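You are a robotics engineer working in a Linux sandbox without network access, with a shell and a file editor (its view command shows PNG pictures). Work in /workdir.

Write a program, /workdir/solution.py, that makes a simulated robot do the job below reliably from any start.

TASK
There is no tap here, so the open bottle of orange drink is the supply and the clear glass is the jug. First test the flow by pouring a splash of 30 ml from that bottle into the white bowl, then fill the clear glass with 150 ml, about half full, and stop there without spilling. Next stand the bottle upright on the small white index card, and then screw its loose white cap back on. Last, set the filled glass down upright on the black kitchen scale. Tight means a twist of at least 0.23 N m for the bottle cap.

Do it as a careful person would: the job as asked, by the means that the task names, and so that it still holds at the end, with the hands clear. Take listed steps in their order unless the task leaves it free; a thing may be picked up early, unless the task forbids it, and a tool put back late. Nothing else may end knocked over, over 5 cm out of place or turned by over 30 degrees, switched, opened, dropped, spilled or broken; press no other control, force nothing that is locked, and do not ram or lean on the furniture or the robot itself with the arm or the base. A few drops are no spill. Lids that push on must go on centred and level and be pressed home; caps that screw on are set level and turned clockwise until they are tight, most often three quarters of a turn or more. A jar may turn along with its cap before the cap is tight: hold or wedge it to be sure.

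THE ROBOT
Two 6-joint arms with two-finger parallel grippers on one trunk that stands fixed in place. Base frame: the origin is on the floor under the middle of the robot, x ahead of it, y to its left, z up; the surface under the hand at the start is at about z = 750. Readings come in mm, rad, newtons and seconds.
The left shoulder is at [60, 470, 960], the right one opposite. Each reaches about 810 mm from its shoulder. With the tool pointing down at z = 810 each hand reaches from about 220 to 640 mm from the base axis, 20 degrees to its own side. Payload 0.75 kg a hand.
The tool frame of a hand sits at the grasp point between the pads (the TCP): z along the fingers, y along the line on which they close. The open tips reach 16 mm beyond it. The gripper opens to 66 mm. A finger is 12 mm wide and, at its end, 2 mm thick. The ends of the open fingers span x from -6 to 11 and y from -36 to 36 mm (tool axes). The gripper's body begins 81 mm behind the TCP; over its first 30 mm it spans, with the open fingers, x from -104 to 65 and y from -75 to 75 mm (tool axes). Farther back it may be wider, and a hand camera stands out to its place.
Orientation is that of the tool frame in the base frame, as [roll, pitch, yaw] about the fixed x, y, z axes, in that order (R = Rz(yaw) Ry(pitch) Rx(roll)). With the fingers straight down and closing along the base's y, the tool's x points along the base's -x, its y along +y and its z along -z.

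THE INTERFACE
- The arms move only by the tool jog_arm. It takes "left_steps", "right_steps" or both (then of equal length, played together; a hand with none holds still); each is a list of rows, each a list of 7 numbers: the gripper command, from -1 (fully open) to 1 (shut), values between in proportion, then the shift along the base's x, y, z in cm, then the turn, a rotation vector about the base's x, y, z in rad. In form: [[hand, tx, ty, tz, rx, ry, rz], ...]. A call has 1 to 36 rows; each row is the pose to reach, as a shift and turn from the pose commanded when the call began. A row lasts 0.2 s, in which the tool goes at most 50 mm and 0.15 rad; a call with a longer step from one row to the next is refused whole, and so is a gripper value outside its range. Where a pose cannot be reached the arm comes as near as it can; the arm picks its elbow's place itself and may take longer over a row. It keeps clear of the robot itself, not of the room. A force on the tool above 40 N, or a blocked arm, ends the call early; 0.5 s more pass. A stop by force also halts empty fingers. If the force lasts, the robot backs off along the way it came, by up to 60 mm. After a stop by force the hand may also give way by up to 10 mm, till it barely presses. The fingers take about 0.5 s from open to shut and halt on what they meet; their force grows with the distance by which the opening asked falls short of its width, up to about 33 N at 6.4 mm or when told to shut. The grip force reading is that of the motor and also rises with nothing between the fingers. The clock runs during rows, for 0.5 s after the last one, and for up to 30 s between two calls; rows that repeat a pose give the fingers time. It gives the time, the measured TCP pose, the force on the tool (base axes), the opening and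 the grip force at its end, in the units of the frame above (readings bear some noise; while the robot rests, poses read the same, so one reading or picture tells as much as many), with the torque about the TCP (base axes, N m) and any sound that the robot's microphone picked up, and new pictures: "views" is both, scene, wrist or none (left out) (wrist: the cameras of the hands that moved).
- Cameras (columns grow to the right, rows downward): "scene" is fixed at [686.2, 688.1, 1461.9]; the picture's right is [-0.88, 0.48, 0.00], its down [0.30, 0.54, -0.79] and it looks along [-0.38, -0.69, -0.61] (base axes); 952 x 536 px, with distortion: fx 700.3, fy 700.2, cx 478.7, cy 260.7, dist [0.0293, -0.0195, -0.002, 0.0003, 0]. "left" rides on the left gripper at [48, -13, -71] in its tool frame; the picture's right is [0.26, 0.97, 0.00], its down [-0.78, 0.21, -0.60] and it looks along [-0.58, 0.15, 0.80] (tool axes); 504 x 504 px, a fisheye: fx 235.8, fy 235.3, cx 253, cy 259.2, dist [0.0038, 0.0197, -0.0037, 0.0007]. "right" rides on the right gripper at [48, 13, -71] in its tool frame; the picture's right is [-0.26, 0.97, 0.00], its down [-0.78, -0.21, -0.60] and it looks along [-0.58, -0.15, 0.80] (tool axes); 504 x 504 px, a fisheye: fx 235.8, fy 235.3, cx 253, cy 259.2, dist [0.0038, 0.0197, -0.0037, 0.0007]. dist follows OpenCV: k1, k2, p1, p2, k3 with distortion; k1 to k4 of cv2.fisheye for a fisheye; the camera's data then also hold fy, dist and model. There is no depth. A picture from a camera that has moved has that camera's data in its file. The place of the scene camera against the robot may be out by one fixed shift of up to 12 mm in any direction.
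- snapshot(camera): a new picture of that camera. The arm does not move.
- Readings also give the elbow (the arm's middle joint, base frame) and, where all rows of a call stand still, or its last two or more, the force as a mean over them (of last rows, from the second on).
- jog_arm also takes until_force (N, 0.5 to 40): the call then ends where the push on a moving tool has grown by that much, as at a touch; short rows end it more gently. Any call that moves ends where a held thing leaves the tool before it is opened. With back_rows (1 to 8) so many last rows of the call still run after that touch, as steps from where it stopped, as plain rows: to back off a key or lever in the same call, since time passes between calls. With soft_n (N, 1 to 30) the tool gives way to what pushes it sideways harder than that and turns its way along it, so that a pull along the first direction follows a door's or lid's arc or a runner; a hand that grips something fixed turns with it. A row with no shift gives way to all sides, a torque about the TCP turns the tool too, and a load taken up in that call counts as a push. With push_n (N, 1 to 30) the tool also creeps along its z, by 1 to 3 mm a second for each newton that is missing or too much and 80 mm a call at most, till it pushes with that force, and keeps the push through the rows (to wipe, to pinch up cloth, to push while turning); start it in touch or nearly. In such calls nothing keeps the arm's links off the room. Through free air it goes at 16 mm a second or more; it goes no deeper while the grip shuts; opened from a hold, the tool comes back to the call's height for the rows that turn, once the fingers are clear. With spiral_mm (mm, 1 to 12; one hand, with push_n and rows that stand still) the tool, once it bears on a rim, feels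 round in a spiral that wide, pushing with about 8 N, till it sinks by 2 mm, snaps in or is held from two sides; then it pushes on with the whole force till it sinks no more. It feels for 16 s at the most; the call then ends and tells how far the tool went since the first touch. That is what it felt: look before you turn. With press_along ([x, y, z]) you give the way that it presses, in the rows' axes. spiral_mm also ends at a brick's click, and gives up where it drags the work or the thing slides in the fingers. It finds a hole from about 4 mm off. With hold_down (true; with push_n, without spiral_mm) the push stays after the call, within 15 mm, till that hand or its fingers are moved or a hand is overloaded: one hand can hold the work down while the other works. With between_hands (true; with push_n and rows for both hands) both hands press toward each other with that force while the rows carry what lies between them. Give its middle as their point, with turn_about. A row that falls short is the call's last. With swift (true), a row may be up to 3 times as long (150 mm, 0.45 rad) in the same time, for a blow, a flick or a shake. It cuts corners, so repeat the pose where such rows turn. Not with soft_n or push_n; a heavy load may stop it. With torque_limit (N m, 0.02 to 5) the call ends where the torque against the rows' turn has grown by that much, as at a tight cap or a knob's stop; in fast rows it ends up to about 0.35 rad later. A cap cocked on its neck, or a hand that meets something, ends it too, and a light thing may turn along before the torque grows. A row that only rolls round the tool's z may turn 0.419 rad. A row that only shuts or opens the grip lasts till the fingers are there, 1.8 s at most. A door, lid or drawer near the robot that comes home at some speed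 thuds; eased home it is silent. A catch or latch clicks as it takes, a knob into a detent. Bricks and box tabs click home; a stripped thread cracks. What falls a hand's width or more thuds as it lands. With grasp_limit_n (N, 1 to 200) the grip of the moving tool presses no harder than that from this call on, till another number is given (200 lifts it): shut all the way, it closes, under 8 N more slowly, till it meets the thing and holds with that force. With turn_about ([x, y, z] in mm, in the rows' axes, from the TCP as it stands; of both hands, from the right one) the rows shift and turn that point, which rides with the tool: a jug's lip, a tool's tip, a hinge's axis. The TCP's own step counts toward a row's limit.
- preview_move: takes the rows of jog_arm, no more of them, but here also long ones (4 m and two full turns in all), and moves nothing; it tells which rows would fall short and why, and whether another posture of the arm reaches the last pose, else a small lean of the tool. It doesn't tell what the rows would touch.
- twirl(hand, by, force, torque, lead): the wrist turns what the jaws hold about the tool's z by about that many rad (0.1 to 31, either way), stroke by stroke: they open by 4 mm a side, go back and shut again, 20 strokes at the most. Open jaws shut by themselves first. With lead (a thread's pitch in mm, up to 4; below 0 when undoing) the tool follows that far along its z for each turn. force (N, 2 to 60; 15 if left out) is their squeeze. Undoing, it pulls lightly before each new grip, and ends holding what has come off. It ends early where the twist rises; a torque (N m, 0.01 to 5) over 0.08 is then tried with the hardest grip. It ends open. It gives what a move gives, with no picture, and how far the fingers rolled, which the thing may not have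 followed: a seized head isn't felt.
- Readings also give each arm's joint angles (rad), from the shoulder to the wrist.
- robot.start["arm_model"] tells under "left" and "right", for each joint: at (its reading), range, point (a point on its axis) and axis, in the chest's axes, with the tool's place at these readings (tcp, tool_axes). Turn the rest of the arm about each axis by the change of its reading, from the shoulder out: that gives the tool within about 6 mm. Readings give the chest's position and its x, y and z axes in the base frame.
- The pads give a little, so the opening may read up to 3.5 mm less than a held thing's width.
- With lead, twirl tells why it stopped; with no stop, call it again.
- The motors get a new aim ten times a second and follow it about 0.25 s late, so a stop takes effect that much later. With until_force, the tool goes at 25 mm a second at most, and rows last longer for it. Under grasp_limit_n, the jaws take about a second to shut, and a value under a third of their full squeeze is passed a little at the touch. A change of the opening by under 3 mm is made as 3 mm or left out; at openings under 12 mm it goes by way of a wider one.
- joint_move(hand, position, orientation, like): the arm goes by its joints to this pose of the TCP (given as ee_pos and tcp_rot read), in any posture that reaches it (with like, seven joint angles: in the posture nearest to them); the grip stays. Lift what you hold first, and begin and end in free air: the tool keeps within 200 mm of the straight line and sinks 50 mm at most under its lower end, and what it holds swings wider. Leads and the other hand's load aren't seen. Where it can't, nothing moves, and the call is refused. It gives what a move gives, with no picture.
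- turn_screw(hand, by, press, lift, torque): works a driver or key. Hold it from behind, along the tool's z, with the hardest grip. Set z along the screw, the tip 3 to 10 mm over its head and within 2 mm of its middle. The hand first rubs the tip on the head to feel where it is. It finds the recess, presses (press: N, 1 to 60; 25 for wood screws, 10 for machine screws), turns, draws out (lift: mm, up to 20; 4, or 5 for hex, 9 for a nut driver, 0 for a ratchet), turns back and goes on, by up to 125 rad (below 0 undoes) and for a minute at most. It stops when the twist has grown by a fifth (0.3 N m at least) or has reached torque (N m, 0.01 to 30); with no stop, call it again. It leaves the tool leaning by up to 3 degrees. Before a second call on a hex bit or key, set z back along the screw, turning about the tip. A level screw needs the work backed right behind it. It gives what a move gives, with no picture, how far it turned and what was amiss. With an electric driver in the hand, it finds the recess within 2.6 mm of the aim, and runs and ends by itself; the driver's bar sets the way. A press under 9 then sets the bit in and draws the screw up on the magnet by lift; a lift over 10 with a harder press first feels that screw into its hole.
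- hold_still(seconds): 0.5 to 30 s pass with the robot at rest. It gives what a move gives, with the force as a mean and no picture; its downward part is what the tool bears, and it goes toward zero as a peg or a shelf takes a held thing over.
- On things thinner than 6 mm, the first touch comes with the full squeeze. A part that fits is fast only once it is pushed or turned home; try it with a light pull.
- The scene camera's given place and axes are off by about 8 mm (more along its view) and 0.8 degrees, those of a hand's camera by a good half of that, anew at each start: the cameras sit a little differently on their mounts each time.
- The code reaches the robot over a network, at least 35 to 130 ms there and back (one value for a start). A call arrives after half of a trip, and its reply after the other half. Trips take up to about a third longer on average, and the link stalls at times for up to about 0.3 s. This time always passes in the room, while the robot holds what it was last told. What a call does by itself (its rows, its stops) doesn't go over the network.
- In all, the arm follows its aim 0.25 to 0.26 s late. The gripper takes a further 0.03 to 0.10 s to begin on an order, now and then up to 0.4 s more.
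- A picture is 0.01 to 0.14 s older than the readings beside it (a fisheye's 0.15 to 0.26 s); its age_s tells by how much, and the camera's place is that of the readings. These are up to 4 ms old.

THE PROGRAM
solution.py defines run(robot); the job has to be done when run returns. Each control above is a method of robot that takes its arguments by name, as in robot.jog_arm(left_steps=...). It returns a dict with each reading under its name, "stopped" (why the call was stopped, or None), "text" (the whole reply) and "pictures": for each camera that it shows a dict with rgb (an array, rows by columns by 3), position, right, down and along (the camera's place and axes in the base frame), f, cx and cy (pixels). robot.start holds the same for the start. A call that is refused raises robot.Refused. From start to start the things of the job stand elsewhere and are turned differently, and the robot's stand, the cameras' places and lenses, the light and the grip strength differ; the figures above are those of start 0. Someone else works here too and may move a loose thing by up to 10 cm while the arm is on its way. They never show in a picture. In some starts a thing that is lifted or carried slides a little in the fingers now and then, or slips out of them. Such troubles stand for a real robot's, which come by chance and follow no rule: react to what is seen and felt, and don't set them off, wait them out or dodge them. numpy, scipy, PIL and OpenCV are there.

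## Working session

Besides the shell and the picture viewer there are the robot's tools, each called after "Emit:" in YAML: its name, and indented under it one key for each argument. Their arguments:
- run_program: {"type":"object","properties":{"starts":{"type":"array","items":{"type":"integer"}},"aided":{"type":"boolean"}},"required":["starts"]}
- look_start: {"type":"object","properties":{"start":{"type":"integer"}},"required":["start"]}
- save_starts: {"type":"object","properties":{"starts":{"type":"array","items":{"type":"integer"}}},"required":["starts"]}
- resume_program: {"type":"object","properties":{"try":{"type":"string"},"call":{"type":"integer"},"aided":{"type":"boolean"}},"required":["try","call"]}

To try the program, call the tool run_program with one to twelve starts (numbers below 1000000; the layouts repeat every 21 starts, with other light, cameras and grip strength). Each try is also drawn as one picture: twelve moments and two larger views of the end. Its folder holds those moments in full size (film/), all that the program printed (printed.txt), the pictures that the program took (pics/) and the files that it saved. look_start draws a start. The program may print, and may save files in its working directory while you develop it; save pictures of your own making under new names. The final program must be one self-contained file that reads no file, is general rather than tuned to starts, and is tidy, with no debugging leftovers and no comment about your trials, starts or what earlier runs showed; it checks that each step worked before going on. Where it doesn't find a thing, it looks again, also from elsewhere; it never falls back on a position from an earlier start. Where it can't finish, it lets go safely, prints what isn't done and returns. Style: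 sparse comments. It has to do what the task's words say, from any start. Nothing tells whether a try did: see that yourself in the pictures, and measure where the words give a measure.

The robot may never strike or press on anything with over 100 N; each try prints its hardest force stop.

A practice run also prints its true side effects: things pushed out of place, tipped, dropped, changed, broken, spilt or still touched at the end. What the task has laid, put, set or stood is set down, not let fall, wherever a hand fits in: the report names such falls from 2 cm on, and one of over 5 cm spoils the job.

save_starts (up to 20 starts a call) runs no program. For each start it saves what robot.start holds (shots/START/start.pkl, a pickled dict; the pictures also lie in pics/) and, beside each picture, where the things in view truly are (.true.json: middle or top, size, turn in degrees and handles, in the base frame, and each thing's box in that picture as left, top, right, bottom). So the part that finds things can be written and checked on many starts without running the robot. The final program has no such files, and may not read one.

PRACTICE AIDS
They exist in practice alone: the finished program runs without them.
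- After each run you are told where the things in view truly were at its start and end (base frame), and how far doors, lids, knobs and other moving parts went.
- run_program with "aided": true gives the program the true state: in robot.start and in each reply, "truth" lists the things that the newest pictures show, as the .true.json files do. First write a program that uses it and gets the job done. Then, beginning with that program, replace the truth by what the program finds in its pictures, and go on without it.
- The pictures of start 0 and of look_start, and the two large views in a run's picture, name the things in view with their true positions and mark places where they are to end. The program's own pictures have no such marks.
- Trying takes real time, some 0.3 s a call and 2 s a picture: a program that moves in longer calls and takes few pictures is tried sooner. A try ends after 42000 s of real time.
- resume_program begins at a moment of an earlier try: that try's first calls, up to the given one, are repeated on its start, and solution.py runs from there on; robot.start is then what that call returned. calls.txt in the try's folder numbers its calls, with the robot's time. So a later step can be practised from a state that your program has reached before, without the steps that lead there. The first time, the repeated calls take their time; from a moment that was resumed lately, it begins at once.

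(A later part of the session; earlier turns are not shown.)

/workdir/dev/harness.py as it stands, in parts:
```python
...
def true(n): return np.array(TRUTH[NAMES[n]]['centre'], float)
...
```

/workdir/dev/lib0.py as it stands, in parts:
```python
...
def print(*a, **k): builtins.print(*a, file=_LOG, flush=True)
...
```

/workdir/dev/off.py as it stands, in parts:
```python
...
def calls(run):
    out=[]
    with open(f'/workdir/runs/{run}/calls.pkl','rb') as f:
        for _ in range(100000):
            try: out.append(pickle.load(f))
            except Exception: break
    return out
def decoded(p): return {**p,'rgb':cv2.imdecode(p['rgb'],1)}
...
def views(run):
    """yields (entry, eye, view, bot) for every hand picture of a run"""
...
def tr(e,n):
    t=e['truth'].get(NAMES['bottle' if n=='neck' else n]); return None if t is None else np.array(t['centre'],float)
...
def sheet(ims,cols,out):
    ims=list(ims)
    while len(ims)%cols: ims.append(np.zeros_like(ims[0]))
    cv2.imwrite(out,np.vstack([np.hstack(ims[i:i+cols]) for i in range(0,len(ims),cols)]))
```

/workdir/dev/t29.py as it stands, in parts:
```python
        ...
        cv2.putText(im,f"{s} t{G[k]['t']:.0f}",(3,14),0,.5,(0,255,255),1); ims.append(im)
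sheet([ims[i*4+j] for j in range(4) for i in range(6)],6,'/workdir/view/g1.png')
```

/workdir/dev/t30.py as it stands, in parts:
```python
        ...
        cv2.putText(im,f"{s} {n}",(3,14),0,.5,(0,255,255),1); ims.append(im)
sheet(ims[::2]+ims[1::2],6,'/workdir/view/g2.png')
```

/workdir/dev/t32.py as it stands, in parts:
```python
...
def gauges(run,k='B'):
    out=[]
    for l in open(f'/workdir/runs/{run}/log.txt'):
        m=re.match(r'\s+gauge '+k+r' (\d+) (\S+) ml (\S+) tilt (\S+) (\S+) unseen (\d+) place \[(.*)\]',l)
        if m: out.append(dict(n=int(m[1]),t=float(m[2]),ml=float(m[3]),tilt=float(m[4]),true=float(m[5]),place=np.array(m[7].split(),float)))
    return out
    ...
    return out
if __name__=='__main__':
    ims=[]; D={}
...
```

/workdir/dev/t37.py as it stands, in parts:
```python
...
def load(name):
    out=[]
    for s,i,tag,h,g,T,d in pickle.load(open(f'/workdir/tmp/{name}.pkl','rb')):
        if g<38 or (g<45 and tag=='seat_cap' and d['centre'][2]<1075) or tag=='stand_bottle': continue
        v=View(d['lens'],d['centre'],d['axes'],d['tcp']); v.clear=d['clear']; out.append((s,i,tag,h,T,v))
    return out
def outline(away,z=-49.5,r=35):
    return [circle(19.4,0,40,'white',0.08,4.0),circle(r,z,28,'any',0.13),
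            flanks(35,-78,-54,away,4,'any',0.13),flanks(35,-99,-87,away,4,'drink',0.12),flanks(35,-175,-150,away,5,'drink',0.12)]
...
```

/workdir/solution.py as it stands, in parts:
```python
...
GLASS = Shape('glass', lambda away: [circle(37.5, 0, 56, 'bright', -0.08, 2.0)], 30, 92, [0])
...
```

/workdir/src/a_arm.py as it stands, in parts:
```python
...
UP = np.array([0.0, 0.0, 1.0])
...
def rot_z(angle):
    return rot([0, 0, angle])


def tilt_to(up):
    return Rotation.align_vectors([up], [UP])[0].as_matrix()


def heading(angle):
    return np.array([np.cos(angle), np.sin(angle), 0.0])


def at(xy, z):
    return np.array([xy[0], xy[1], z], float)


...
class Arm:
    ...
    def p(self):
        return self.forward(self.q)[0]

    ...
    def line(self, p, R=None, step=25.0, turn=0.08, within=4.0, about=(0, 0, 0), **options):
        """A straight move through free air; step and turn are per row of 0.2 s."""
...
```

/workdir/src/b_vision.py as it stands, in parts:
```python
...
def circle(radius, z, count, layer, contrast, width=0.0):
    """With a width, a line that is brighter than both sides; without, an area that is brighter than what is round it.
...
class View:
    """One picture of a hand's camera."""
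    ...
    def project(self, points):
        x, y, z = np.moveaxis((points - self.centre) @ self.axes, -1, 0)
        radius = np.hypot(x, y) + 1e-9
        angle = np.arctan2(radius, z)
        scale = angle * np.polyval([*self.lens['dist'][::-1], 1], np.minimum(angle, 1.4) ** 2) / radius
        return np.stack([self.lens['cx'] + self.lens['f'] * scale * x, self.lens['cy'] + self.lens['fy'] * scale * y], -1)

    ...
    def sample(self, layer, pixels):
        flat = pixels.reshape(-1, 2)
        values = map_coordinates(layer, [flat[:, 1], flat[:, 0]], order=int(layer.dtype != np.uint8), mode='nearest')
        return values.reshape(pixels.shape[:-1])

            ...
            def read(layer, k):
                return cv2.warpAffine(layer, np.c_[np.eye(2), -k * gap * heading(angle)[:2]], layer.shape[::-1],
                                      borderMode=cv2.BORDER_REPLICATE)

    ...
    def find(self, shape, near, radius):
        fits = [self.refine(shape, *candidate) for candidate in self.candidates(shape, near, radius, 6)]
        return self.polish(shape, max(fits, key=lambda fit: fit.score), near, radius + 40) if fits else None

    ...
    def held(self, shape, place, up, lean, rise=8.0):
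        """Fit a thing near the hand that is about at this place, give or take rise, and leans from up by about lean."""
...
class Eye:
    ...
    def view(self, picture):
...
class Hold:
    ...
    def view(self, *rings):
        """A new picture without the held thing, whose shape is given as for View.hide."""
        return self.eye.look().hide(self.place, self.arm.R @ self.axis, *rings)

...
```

```bash
cd /workdir; python3 - <<'E'
import cv2,numpy as np
a=cv2.imread('view/f3h.png'); b=cv2.imread('view/f3.png'); cv2.imwrite('view/f4.png',cv2.resize(np.vstack([a,b]),None,fx=.8,fy=.8,interpolation=cv2.INTER_AREA))
E
cat dev/t34.py dev/t35.py dev/t36.py | head -40; ls dev
```

```text
exec(open('/workdir/dev/off.py').read())
D=[]
for s in (25,32,36,41,49,56):
    run=f'021_start{s}'; C=calls(run); first=max(i for i,e in enumerate(C) if e['tag']=='WEIGH2')
    for e,eye,v,b in views(run):
        if e['i']>first+15 and e['tag'] in('take_bottle','pour','stand_bottle','hold_bottle','seat_cap','survey'):
            t=e['truth'][NAMES['bottle']]; T=np.array(t['centre'],float)+[0,0,85]; uv=v.project(T)
            if T[2]<945 and v.sample(v.clear,uv[None])[0] and np.linalg.norm(T-v.centre)<420: D.append((s,e['i'],e['tag'],eye.arm.name,eye.arm.opening,T,v.__dict__))
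pickle.dump(D,open('/workdir/tmp/half.pkl','wb')); print(len(D))
exec(open('/workdir/dev/off.py').read())
D=pickle.load(open('/workdir/tmp/half.pkl','rb')); ims=[]; out=[]
for s,i,tag,h,g,T,d in D:
    if g<30 or (g<38 and tag=='take_bottle'): continue
    v=View.__new__(View); v.__dict__=d; f=v.find(BOTTLE,T+[8,-8,0],45)
    if f is None: out.append(f'{s}#{i} none'); continue
    e=f.level-T; out.append(f'{s}#{i}{h[0]}:{f.score:.2f}({e[0]:.0f},{e[1]:.0f},{e[2]:.0f})')
    if (s,i) in ((36,455),(36,458),(41,564),(36,463)) or (f.score<0.6 and len(ims)<12): ims.append(crop(v,posedpts(v,BOTTLE,f),f'{s} #{i} {tag} {f.score:.2f}',400,1.35))
print(' '.join(out)); sheet(ims[:10],5,'/workdir/view/f3.png')
exec(open('/workdir/dev/off.py').read())
D=[]
for run in ['021_start%d'%s for s in (1,25,32,36,41,43,45,49,54,56)]+[r.split('/')[-1] for r in sorted(glob.glob('/workdir/runs/020_*'))]:
    C=calls(run); W=[i for i,e in enumerate(C) if e['tag']=='WEIGH2']; s=run[1:3]+'_'+run.split('start')[-1]
    for e,eye,v,b in views(run):
        if (not W or e['i']<W[0]) and e['tag'] in('take_bottle','hold_bottle','seat_cap','survey'):
            t=e['truth'][NAMES['bottle']]; T=np.array(t['centre'],float)+[0,0,85]; uv=v.project(T)
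            if T[2]<945 and v.sample(v.clear,uv[None])[0] and np.linalg.norm(T-v.centre)<420 and eye.arm.opening>38:
                D.append((s,e['i'],e['tag'],eye.arm.name,eye.arm.opening,T,{k:v.__dict__[k] for k in('lens','centre','axes','tcp','clear')}))
pickle.dump(D,open('/workdir/tmp/full.pkl','wb')); print(len(D))
build.py
cam.py
crop.py
e1.py
e2.py
e3.py
e4.py
e5.py
e6.py
e7.py
e8.py
f1.py
f2.py
f3.py
f4.py
f5.py
fake.py
fakepour.py
fitk.py
harness.py
lay.py
lay.txt
lib0.py
log.py
med_left.npy
med_right.npy
mont.py
off.py
plot.py
sheet.py
short.py
t1.py
t10.py
t11.py
t12.py
t13.py
t14.py
t15.py
t16.py
t17.py
t18.py
t19.py
t2.py
t20.py
t21.py
t22.py
t23.py
t24.py
t25.py
t26.py
t27.py
t28.py
t29.py
t3.py
t30.py
t31.py
t32.py
t33.py
t34.py
t35.py
t36.py
t37.py
t38.py
t4.py
t5.py
t6.py
t7.py
t8.py
t9.py
tab.py
trace.py
trace2.py
```

View /workdir/view/f4.png

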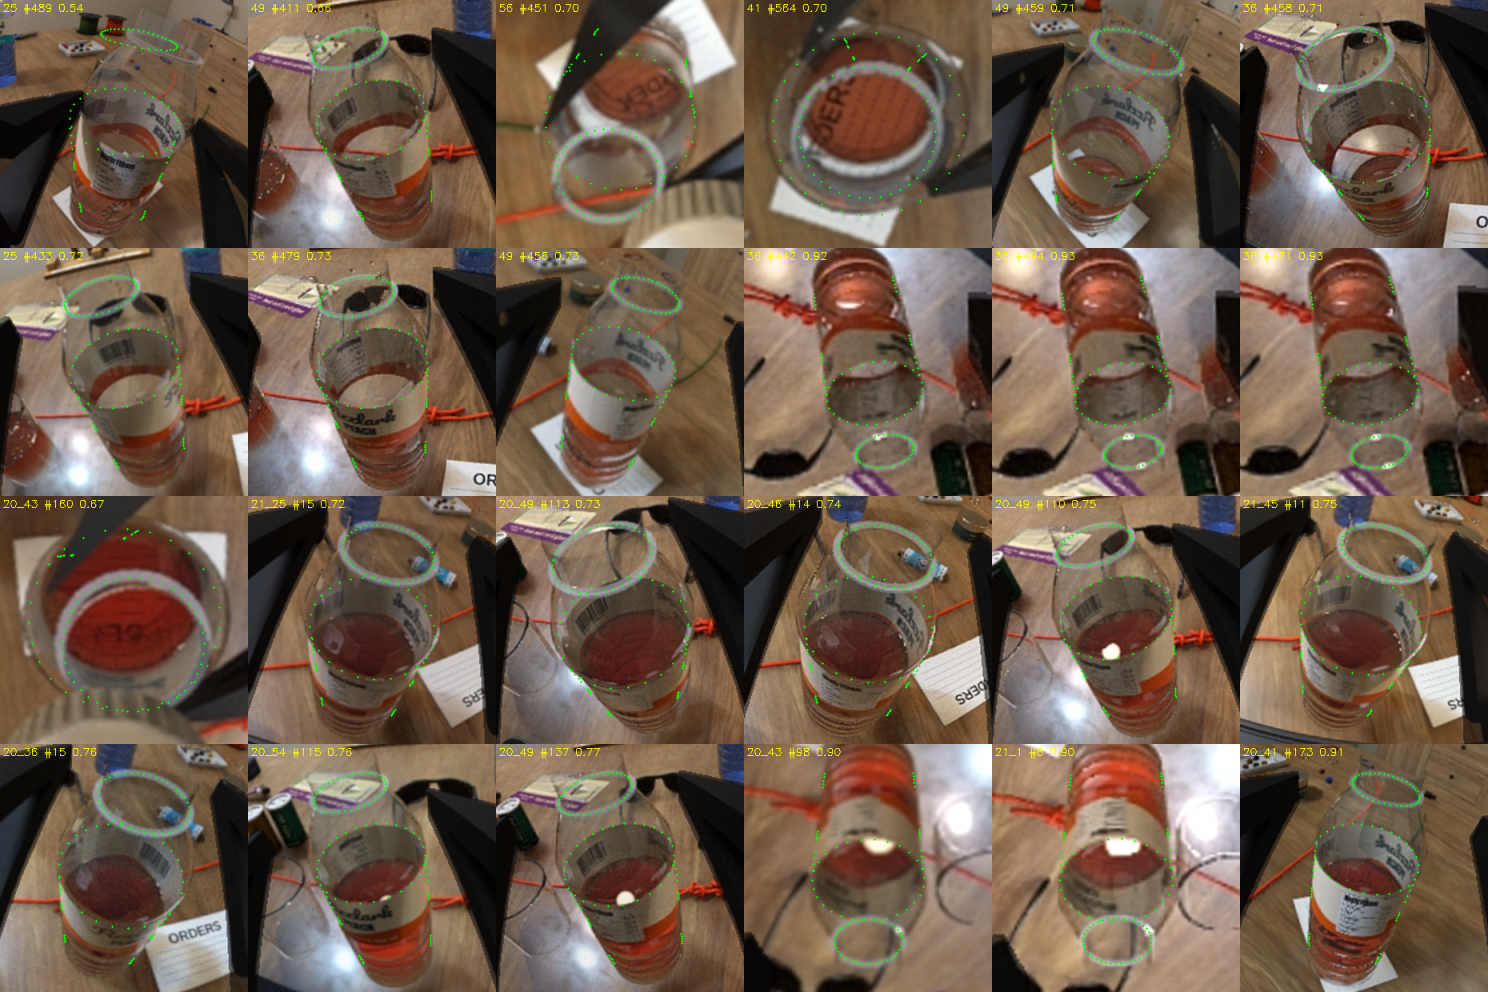

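```bash
cd /workdir
ls -la view/b1.png tmp/bowl021.pkl; grep -h "gauge B" runs/021_start25/log.txt | cut -c1-110 | head -50
```

```text
-rw-r--r-- 1 agent agent 1778444102 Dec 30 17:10 tmp/bowl021.pkl
-rw-r--r-- 1 agent agent    3550717 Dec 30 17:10 view/b1.png
  gauge B 70 107.8 ml 0.08 tilt 67.25 65 unseen 0 place [464.7 192.9 826. ] g 35.0 wall 201
  gauge B 71 107.8 ml 0.08 tilt 67.25 65 unseen 0 place [464.7 193.  826. ] g 35.0 wall 203
  gauge B 73 109.1 ml 0.17 tilt 68.21 66 unseen 0 place [464.5 193.7 826.4] g 35.0 wall 206
  gauge B 75 110.0 ml 0.15 tilt 69.21 67 unseen 0 place [464.2 193.6 826.3] g 35.0 wall 209
  gauge B 77 111.0 ml 0.23 tilt 70.59 69 unseen 0 place [463.9 193.7 826.5] g 35.0 wall 212
  gauge B 79 112.0 ml 0.24 tilt 71.78 70 unseen 0 place [463.4 193.4 826. ] g 35.0 wall 215
  gauge B 81 112.9 ml 0.22 tilt 72.66 71 unseen 0 place [463.  192.9 826.1] g 35.0 wall 218
  gauge B 83 113.9 ml 0.1 tilt 74.1 72 unseen 0 place [463.1 193.  825.7] g 35.0 wall 271
  gauge B 85 114.9 ml 0.14 tilt 74.7 73 unseen 0 place [463.2 192.5 825.8] g 35.0 wall 369
  gauge B 87 115.8 ml 0.13 tilt 75.04 73 unseen 0 place [463.6 192.3 825.3] g 35.0 wall 459
  gauge B 89 116.8 ml 0.0 tilt 75.63 74 unseen 0 place [463.5 192.5 825.2] g 35.0 wall 552
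  gauge B 91 117.7 ml 0.0 tilt 75.96 74 unseen 0 place [462.9 192.4 825.5] g 35.0 wall 629
  gauge B 93 118.7 ml 0.0 tilt 76.86 75 unseen 0 place [462.4 192.5 825.7] g 35.0 wall 713
  gauge B 95 119.7 ml 0.0 tilt 76.89 75 unseen 0 place [462.5 191.5 825.8] g 35.0 wall 793
  gauge B 97 120.6 ml 0.0 tilt 77.7 76 unseen 0 place [462.1 191.7 825.8] g 35.0 wall 885
  gauge B 99 121.6 ml 0.0 tilt 77.99 76 unseen 0 place [462.3 191.6 825.4] g 35.0 wall 976
  gauge B 101 122.6 ml 0.0 tilt 78.55 77 unseen 0 place [463.1 191.  825.1] g 35.0 wall 1049
  gauge B 103 123.5 ml 0.0 tilt 79.47 78 unseen 0 place [462.9 191.1 825.1] g 35.0 wall 1144
  gauge B 105 124.5 ml 0.0 tilt 79.6 78 unseen 0 place [462.8 190.8 825.3] g 35.0 wall 1241
  gauge B 107 125.4 ml 0.0 tilt 80.36 79 unseen 0 place [462.1 190.9 825.6] g 35.0 wall 1347
  gauge B 109 126.5 ml 0.0 tilt 80.73 79 unseen 0 place [461.8 191.1 825.4] g 35.0 wall 1463
  gauge B 111 127.5 ml 0.0 tilt 81.56 80 unseen 0 place [461.6 191.1 825.2] g 35.0 wall 1584
  gauge B 113 128.4 ml 0.0 tilt 81.82 80 unseen 0 place [461.6 191.2 824.7] g 35.0 wall 1719
  gauge B 115 129.4 ml 0.75 tilt 82.41 81 unseen 0 place [461.7 190.9 824.5] g 35.0 wall 1855
  gauge B 117 130.3 ml 2.28 tilt 83.09 81 unseen 0 place [461.9 191.  823.9] g 35.0 wall 1995
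  gauge B 119 131.3 ml 9.3 tilt 83.05 81 unseen 0 place [462.  190.5 823.9] g 35.0 wall 2138
  gauge B 121 132.2 ml 15.6 tilt 83.18 81 unseen 0 place [461.5 190.8 824.1] g 35.0 wall 2308
  gauge B 123 133.4 ml 16.71 tilt 83.12 81 unseen 0 place [461.6 190.6 824.4] g 35.0 wall 2447
  gauge B 125 134.3 ml 18.36 tilt 83.12 81 unseen 0 place [461.7 190.6 824.5] g 35.0 wall 2581
  gauge B 127 135.3 ml 17.97 tilt 83.53 82 unseen 0 place [461.3 190.6 824.6] g 35.0 wall 2719
  gauge B 129 136.3 ml 21.47 tilt 84.02 82 unseen 0 place [461.7 190.3 824.8] g 35.0 wall 2857
  gauge B 131 137.2 ml 22.4 tilt 84.62 83 unseen 0 place [461.3 190.5 824.6] g 35.0 wall 3000
  gauge B 133 138.2 ml 28.51 tilt 85.19 83 unseen 0 place [461.4 190.5 824.5] g 35.0 wall 3148
  gauge B 136 141.4 ml 29.75 tilt 82.04 80 unseen 0 place [461.4 190.8 824.5] g 35.0 wall 3519
```

View /workdir/view/b1.png

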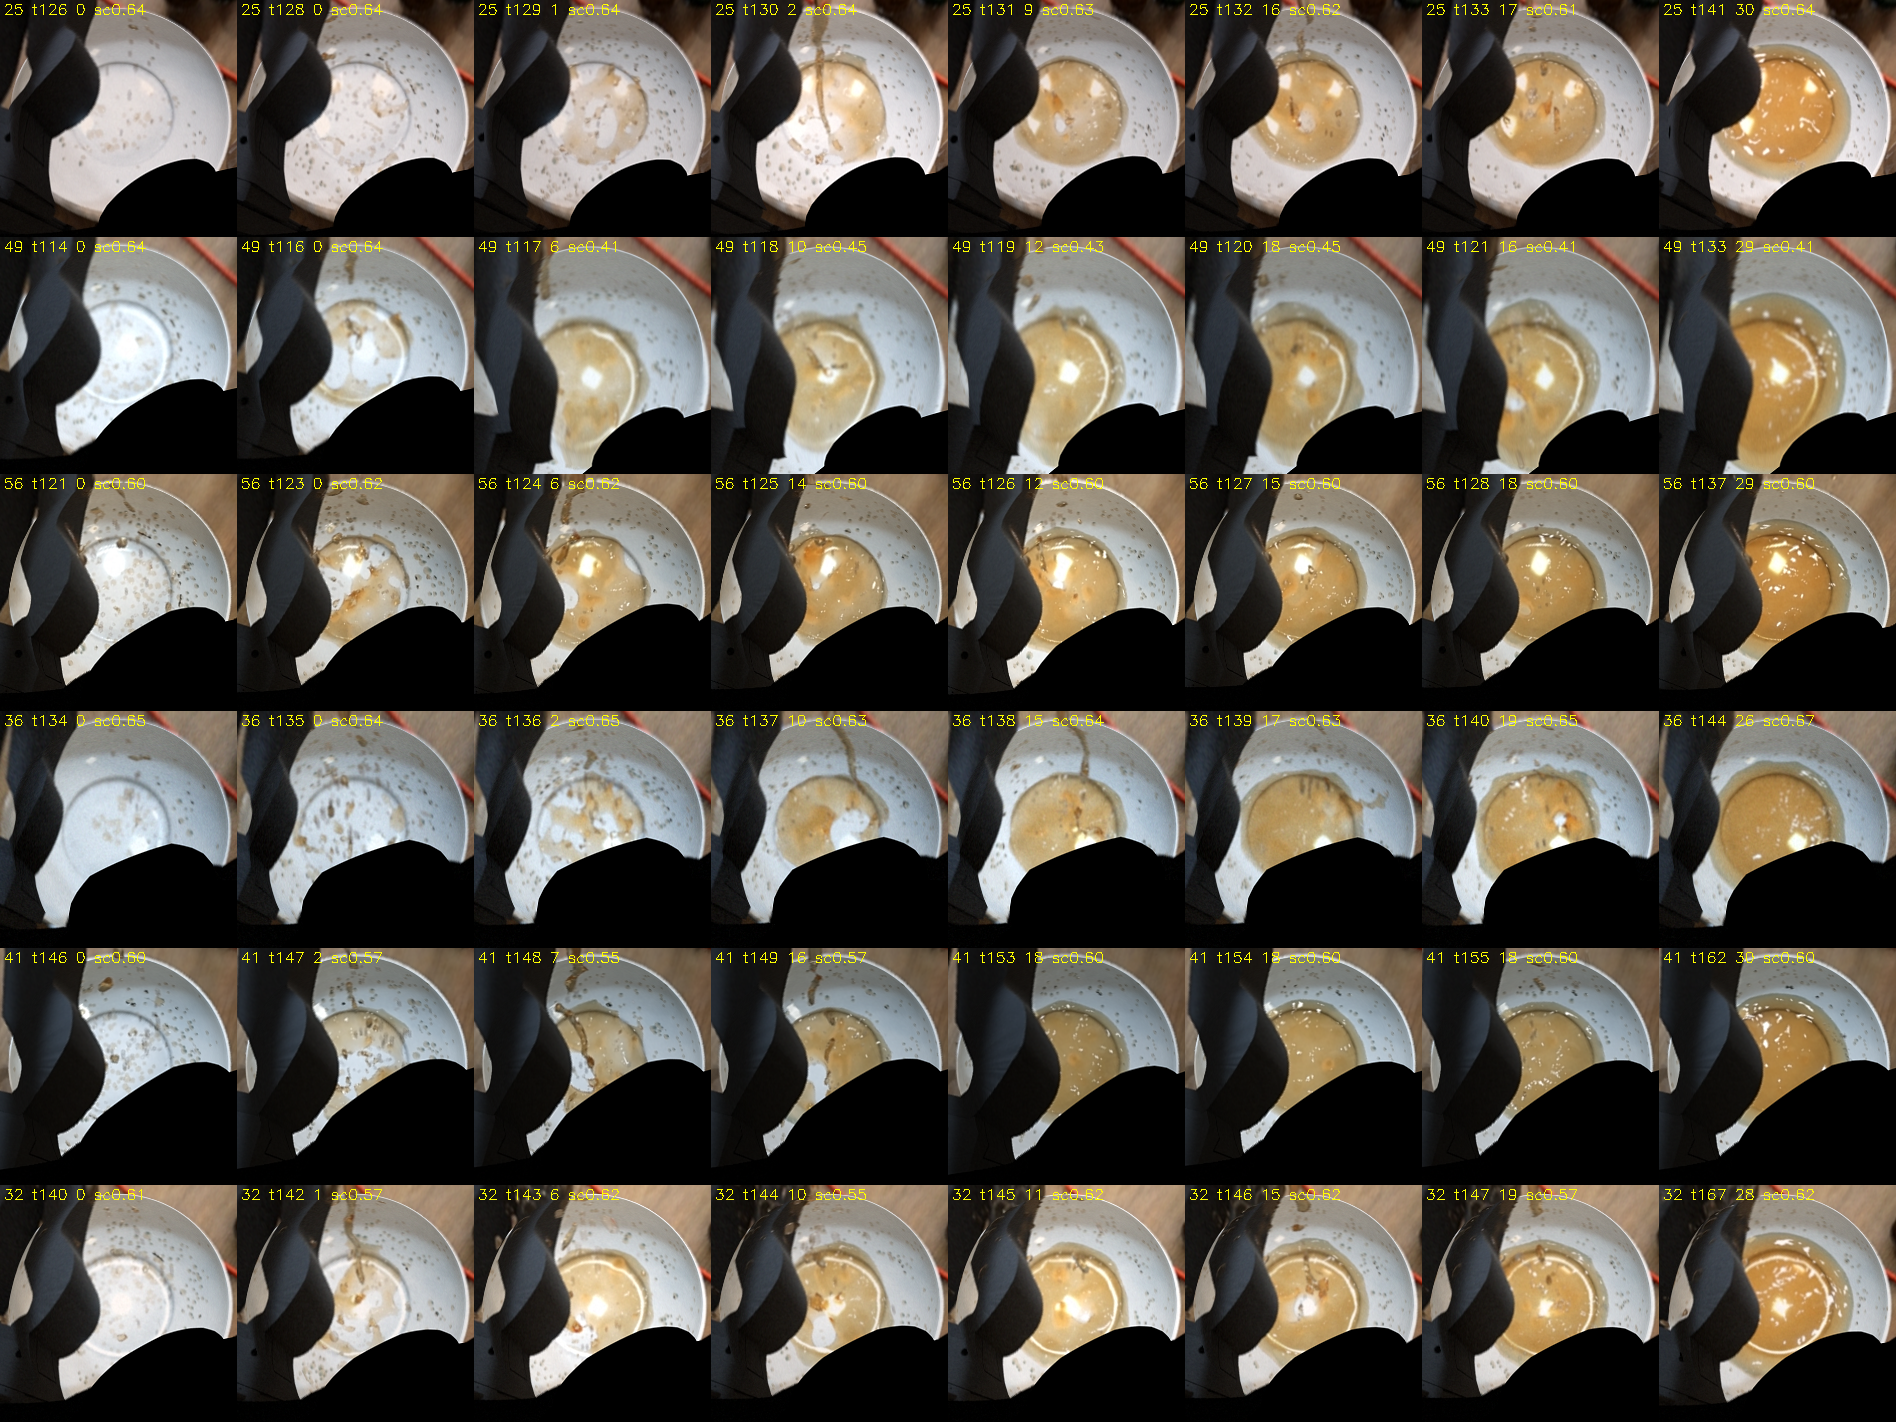

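```bash
cd /workdir; rm tmp/bowl021.pkl; grep -h "gauge G" runs/021_start25/log.txt | cut -c1-70 | awk '{printf "%s t%s ml%s th%s/%s | ", $3,$4,$6,$8,$9}'; echo; cat > dev/t39.py <<'E'
exec(open('/workdir/dev/t32.py').read().split("if __name__")[0])
ims=[]
for s in (25,32,36,41,49,56):
    run=f'021_start{s}'; C=calls(run); G=gauges(run,'G'); G=[g for g in G]
    pick=[G[0]]+[next(g for g in G if g['ml']>m) for m in (30,90,125)]+[G[-1]]
    for g in pick:
        e=C[g['n']-1]; p=decoded(e['pictures']['right']); im=p['rgb'][:,:,::-1]
        im=cv2.resize(im[150:400,130:380],None,fx=1.4,fy=1.4,interpolation=cv2.INTER_CUBIC)
        cv2.putText(im,f"{s} #{g['n']-1} t{g['t']:.0f} {g['ml']:.0f}",(3,14),0,.5,(0,255,255),1); ims.append(im)
sheet(ims[:20],5,'/workdir/view/g1.png')
E
python3 dev/t39.py
```

```text
184 t215.0 ml0.0 th67.0/63 | 186 t215.0 ml0.0 th67.0/63 | 189 t216.6 ml0.0 th68.15/65 | 192 t217.7 ml0.0 th69.37/66 | 195 t218.8 ml0.0 th70.02/66 | 198 t220.0 ml0.0 th71.28/68 | 201 t221.1 ml0.0 th72.47/69 | 204 t222.2 ml0.0 th73.6/70 | 207 t223.4 ml0.0 th73.99/70 | 210 t224.5 ml0.0 th74.9/71 | 213 t225.6 ml0.0 th75.34/72 | 216 t226.7 ml0.0 th75.84/72 | 219 t227.8 ml0.0 th76.12/72 | 222 t228.9 ml0.0 th76.93/73 | 225 t230.0 ml0.0 th77.54/74 | 228 t231.1 ml0.0 th77.87/74 | 231 t232.2 ml0.0 th78.36/75 | 234 t233.4 ml0.0 th78.94/75 | 237 t234.5 ml0.0 th79.52/76 | 240 t235.6 ml0.0 th79.81/76 | 243 t236.7 ml0.0 th80.72/77 | 246 t237.8 ml0.0 th81.01/77 | 249 t238.9 ml0.0 th81.41/78 | 252 t240.0 ml0.0 th81.82/78 | 255 t241.1 ml0.0 th82.53/79 | 258 t242.2 ml0.0 th83.05/79 | 261 t243.3 ml0.0 th83.55/80 | 264 t244.4 ml0.0 th83.82/80 | 267 t245.5 ml0.0 th84.71/81 | 270 t246.6 ml0.0 th85.16/81 | 273 t247.7 ml0.0 th85.75/82 | 276 t248.7 ml0.0 th86.03/82 | 279 t249.8 ml0.0 th86.67/83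 | 282 t251.0 ml0.0 th87.34/84 | 285 t252.1 ml0.58 th87.74/84 | 288 t253.3 ml0.47 th88.52/85 | 291 t254.4 ml16.47 th88.98/85 | 294 t255.4 ml0.0 th89.5/86 | 297 t256.5 ml13.39 th90.26/87 | 300 t257.6 ml47.64 th90.78/87 | 303 t258.7 ml49.24 th90.89/87 | 306 t259.8 ml65.02 th90.97/87 | 309 t260.9 ml90.98 th91.62/88 | 312 t262.0 ml84.39 th91.62/88 | 315 t263.1 ml101.68 th92.62/89 | 318 t264.2 ml109.94 th92.79/89 | 321 t265.3 ml127.17 th92.91/89 | 325 t269.7 ml134.09 th89.38/86 | 328 t271.2 ml134.3 th91.73/88 | 331 t272.3 ml131.82 th92.08/89 | 334 t273.4 ml142.43 th93.03/90 | 337 t274.5 ml148.69 th93.1/90 | 341 t277.8 ml147.04 th89.42/86 | 
```

View /workdir/view/g1.png

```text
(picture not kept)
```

```bash
cd /workdir; cat > dev/t40.py <<'E'
exec(open('/workdir/dev/t32.py').read().split("if __name__")[0])
D={}
for s in (25,32,36,41,49,56):
    run=f'021_start{s}'; G={g['n']-1:g for g in gauges(run,'G')}; first=min(G); out=[]; last=None
    for e,eye,v,b in views(run):
        if eye.arm.name!='right' or e['i']<first-12 or e['i']>max(G): continue
        out.append((e['i'],G.get(e['i']),{k:v.__dict__[k] for k in('lens','centre','axes','tcp','clear')},tr(e,'glass'),e['t']))
    D[s]=out; print(s,[(o[0],o[2]['centre'].round()) for o in out[:4]])
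pickle.dump(D,open('/workdir/tmp/glass021.pkl','wb'))
E
python3 dev/t40.py; python3 - <<'E'
import json,glob
print({tuple(t['size']) for f in glob.glob('/workdir/shots/*/pics/*.true.json') for t in json.load(open(f))['things'] if t['name']=='tumbler'})
E
```

```text
25 [(173, array([460., -80., 980.])), (176, array([476., -77., 808.])), (183, array([477., -77., 808.])), (185, array([477., -77., 808.]))]
32 [(198, array([451., -66., 980.])), (201, array([453., -85., 805.])), (206, array([454., -84., 805.])), (208, array([454., -84., 805.]))]
36 [(217, array([431.,  -3., 986.])), (221, array([437.,  -7., 813.])), (228, array([435.,  -9., 810.])), (230, array([435.,  -9., 810.]))]
41 [(219, array([436., -73., 975.])), (222, array([423., -97., 806.])), (230, array([424., -96., 807.])), (232, array([424., -96., 807.]))]
49 [(178, array([448., -22., 979.])), (185, array([440., -13., 794.])), (190, array([440., -14., 795.])), (192, array([440., -14., 795.]))]
56 [(174, array([436., -15., 976.])), (178, array([420., -28., 794.])), (183, array([420., -28., 794.])), (185, array([420., -28., 794.]))]
{(80.0, 78.0, 92.0)}
```

```bash
cd /workdir; cat > dev/t41.py <<'E'
exec(open('/workdir/dev/off.py').read())
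D=pickle.load(open('/workdir/tmp/glass021.pkl','rb'))
def mk(d): v=View(d['lens'],d['centre'],d['axes'],d['tcp']); v.clear=d['clear']; return v
ims=[]
for s,out in D.items():
    top=mk(out[0][2]).find(GLASS,out[0][3],55); v=mk(out[1][2]); place=v.tcp+tilt_to(top.up)@(top.level-v.tcp)
    fits=[v.held(GLASS,place+[0,0,dz],top.up,0.01) for dz in (0,12)]; f=max(fits,key=lambda f:f.score)
    print(s,'top',round(top.score,2),top.level,np.degrees(top.up[:2]),'side',[round(f.score,2) for f in fits],f.place-place,'dist',np.linalg.norm(f.place-v.centre).round(),'true',out[0][3])
    for o in (out[1],out[-1]):
        v=mk(o[2]); ahead=at(f.place-v.centre,0); ahead/=np.linalg.norm(ahead); F=tilt_to(f.up); side=F@np.cross(UP,ahead)
        u,w=np.meshgrid(np.arange(-50,50,1/3),np.arange(10,-105,-1/3)); uv=v.project(f.place+u[...,None]*side+w[...,None]*f.up).astype(np.float32)
        im=cv2.remap(v.lens['rgb'][:,:,::-1],uv[...,0],uv[...,1],cv2.INTER_CUBIC)
        for z in (0,-45,-92): cv2.line(im,(0,int((10-z)*3)),(25,int((10-z)*3)),(0,255,0))
        for x in (-40,40): cv2.line(im,(int((x+50)*3),0),(int((x+50)*3),25),(0,255,0))
        P=f.place+GLASS.outline(0)[0].points@F.T; d=P-v.centre; n=F@ahead; Q=v.centre+d*(((f.place-v.centre)@n)/(d@n))[:,None]-f.place
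        for q in Q[::2]: cv2.circle(im,(int((q@side+50)*3),int((10-q@f.up)*3)),1,(255,0,255),-1)
        cv2.putText(im,f'{s}',(3,14),0,.5,(0,255,255),1); ims.append(im)
sheet(ims[0::2]+ims[1::2],6,'/workdir/view/g2.png')
E
python3 dev/t41.py
```

```text
25 top 0.69 [553.29  69.84 846.32] [-1.22  0.16] side [0.55, 0.54] [ 7.48  8.73 -5.68] dist 180.0 true [552.  79. 796.]
32 top 0.78 [543.17  77.73 845.99] [ 0.44 -1.4 ] side [0.55, 0.55] [ 1.78 -3.09 -5.74] dist 188.0 true [540.  90. 796.]
36 top 0.71 [504.26 173.48 855.61] [-0.37 -1.88] side [0.42, 0.31] [  2.87   5.6  -13.29] dist 200.0 true [506. 189. 796.]
41 top 0.78 [505.26  71.3  843.28] [-1.85 -0.38] side [0.48, 0.46] [ 2.21 -4.94 -4.15] dist 186.0 true [515.  80. 796.]
49 top 0.63 [520.91 187.55 835.52] [-2.79  4.28] side [0.56, 0.56] [-9.52  3.67 -2.96] dist 221.0 true [543. 183. 796.]
56 top 0.76 [492.65 138.46 834.43] [-1.24  2.74] side [0.42, 0.43] [-0.24 14.55 -0.53] dist 200.0 true [504. 136. 796.]
```

View /workdir/view/g2.png

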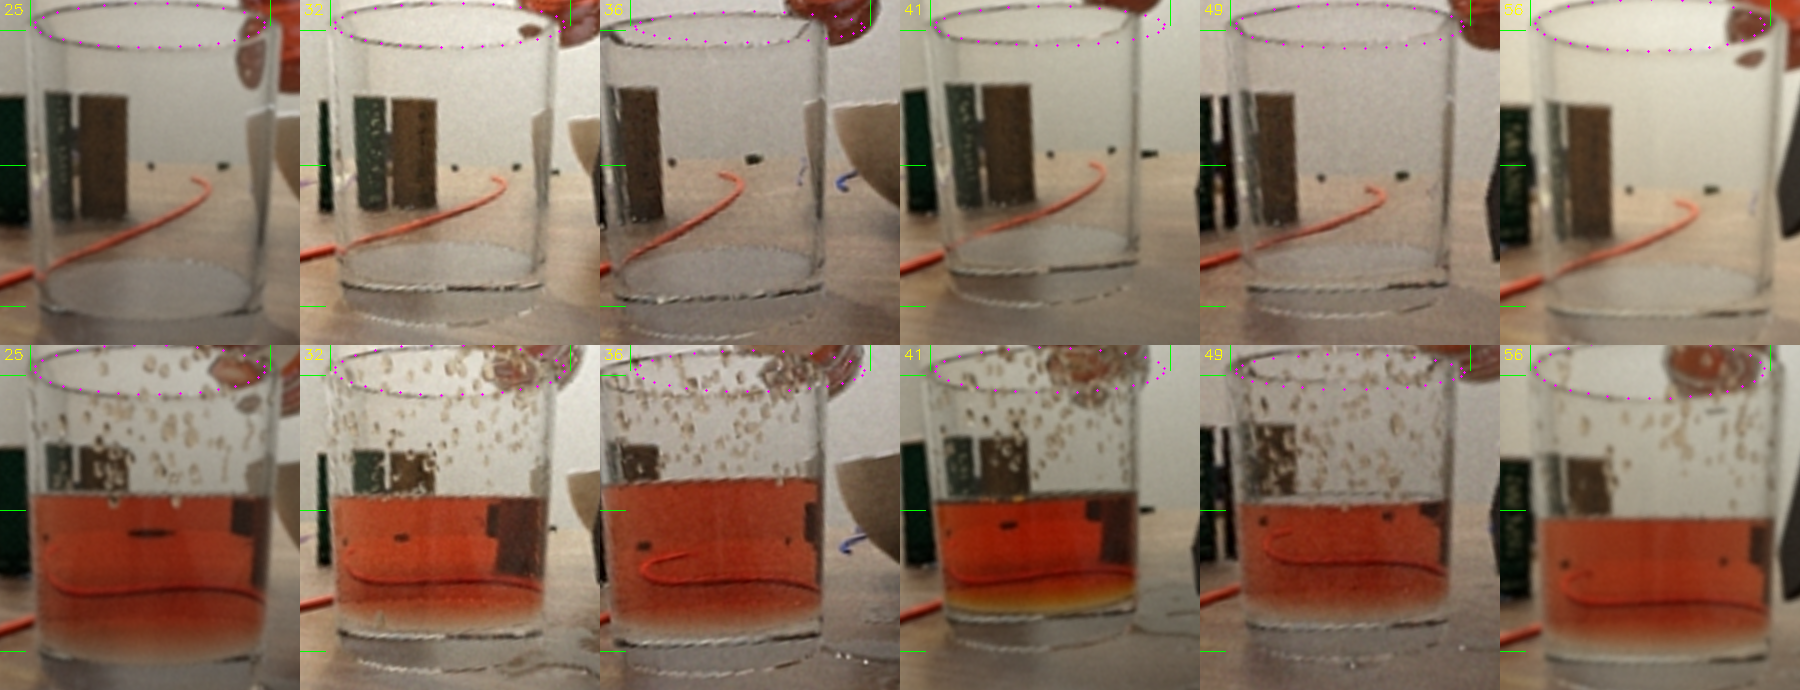

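```bash
cd /workdir; cat > dev/t42.py <<'E'
exec(open('/workdir/dev/off.py').read())
D=pickle.load(open('/workdir/tmp/glass021.pkl','rb'))
def mk(d): v=View(d['lens'],d['centre'],d['axes'],d['tcp']); v.clear=d['clear']; return v
class GG:
    DEPTHS=np.arange(15,80,0.5)
    def __init__(self,view,place,up):
        self.empty,self.up=view,up
        rim=view.held(GLASS,view.tcp+tilt_to(up)@(place-view.tcp),up,0.01)
        self.rim=rim.place; self.score=rim.score
        self.frame=tilt_to(up)@rot_z(np.arctan2(*(self.rim-view.centre)[1::-1])); self.widths=[]
    def drink(self,view,points):
        pixels=self.empty.project(self.rim+points@self.frame.T)
        def red(v):
            r,g=(v.sample(v.rgb[...,c],pixels)+4 for c in (0,1)); return (r-g)/(r+g)
        return np.clip((red(view)-red(self.empty)-0.05)/0.1,0,1)
    def depth(self,view):
        wall=np.array([[-36*heading(a)-UP*d for a in np.linspace(-0.8,0.8,17)] for d in self.DEPTHS])
        filled=np.median(self.drink(view,wall),1)
        return self.DEPTHS[np.argmax(np.cumsum(filled[::-1]-0.4)[::-1])] if filled.max()>.5 else 80
    def __call__(self,view):
        d=self.depth(view)
        if d<62:
            y=np.arange(-60,60,0.5); row=np.median(self.drink(view,np.array([[(0,k,-z) for k in y] for z in np.arange(d+3,d+12)])),0)
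            a=np.argmax(np.cumsum((row-.4)[::-1])[::-1]); b=np.argmax(np.cumsum(row-.4)); self.widths.append(y[b]-y[a]+.5)
        w=np.median(self.widths) if self.widths else 72
        return d,w,d*72/w
R={}
for s,out in D.items():
    top=mk(out[0][2]).find(GLASS,out[0][3],55); g=GG(mk(out[1][2]),top.level,top.up); rows=[]
    for i,G,d,T,t in out[2:]:
        if G: r=g(mk(d)); rows.append((G['t'],G['tilt'],G['true'],*r,g.widths[-1] if g.widths else 0))
    rows=np.array(rows); R[s]=rows; k=np.argmax(rows[:,3]<78)
    print(s,round(g.score,2),'w',rows[-1,4],'gap',rows[-1,5].round(1),'widths',np.percentile(g.widths,[10,50,90]))
    print('   ',' '.join(f'{r[0]-rows[k,0]:.0f}s/{r[1]:.1f}:{150+4.07*(41-r[3]*72/rows[-1,4]):.0f}' for r in rows[max(k-2,0):]))
pickle.dump(R,open('/workdir/tmp/flow021.pkl','wb'))
E
python3 dev/t42.py
```

```text
25 0.55 w 82.5 gap 31.0 widths [78.15 82.5  83.  ]
    -2s/86.0:33 -1s/86.7:33 0s/87.3:42 1s/87.7:45 2s/88.5:63 3s/89.0:66 4s/89.5:82 6s/90.3:97 7s/90.8:114 8s/90.9:123 9s/91.0:130 10s/91.6:141 11s/91.6:146 12s/92.6:159 13s/92.8:164 14s/92.9:177 19s/89.4:180 20s/91.7:182 21s/92.1:182 22s/93.0:187 24s/93.1:193 27s/89.4:191
32 0.55 w 73.0 gap 34.5 widths [70.2 73.  73.5]
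    -2s/84.3:-4 -1s/85.2:-2 0s/85.8:50 1s/86.0:60 2s/86.8:72 4s/87.1:78 5s/87.5:98 6s/87.5:104 7s/87.7:110 8s/88.0:118 10s/87.9:122 11s/88.7:130 12s/89.3:140 13s/89.5:150 15s/89.4:152 16s/89.8:156 17s/90.3:158 18s/91.2:170 22s/87.5:176
36 0.42 w 73.0 gap 21.7 widths [70.15 73.   74.  ]
    -2s/83.3:-2 -1s/83.9:-2 0s/84.6:104 1s/85.1:112 2s/85.7:122 3s/85.8:140 4s/85.9:156 5s/85.8:166 6s/85.9:172 6s/85.9:172 7s/86.0:176 8s/86.5:176 9s/87.1:180 10s/87.4:202 11s/87.4:198 12s/87.5:200 13s/88.1:204 14s/88.4:210 15s/88.4:223 18s/85.2:221 19s/87.5:223 20s/88.1:229 21s/88.2:229 24s/85.0:229
41 0.48 w 67.0 gap 37.6 widths [62.5 67.  68. ]
    -2s/87.7:-31 -1s/88.1:-31 0s/88.8:72 1s/89.1:85 2s/89.1:94 3s/89.2:109 4s/89.9:122 5s/89.9:113 6s/90.6:120 7s/90.8:131 8s/91.0:135 9s/91.0:142 10s/91.1:148 14s/88.0:148 15s/89.9:148 16s/90.8:148 17s/91.2:157 20s/88.2:164
49 0.56 w 74.25 gap 50.9 widths [70.55 74.25 90.5 ]
    -2s/81.9:1 -1s/83.4:1 0s/84.0:15 1s/84.5:23 2s/85.3:41 3s/85.4:54 5s/85.8:58 6s/86.3:56 7s/86.3:70 8s/86.3:70 9s/87.0:84 10s/87.7:86 11s/87.8:100 12s/87.8:102 16s/85.0:98 18s/86.8:102 19s/87.5:104 20s/88.1:104 21s/88.5:110 22s/88.6:114 26s/84.8:112 27s/87.5:118 28s/88.0:118 32s/84.7:110
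56 0.42 w 78.0 gap 38.3 widths [76.5 78.  81. ]
    -2s/83.9:16 -1s/84.5:16 0s/85.2:26 1s/85.7:31 2s/86.0:37 3s/86.5:50 5s/86.9:71 6s/87.8:67 7s/88.5:91 8s/88.6:110 9s/88.6:122 10s/88.6:116 11s/89.2:133 13s/89.2:138 14s/89.6:142 15s/90.0:146 16s/90.0:150 17s/90.5:161 20s/86.9:161
```

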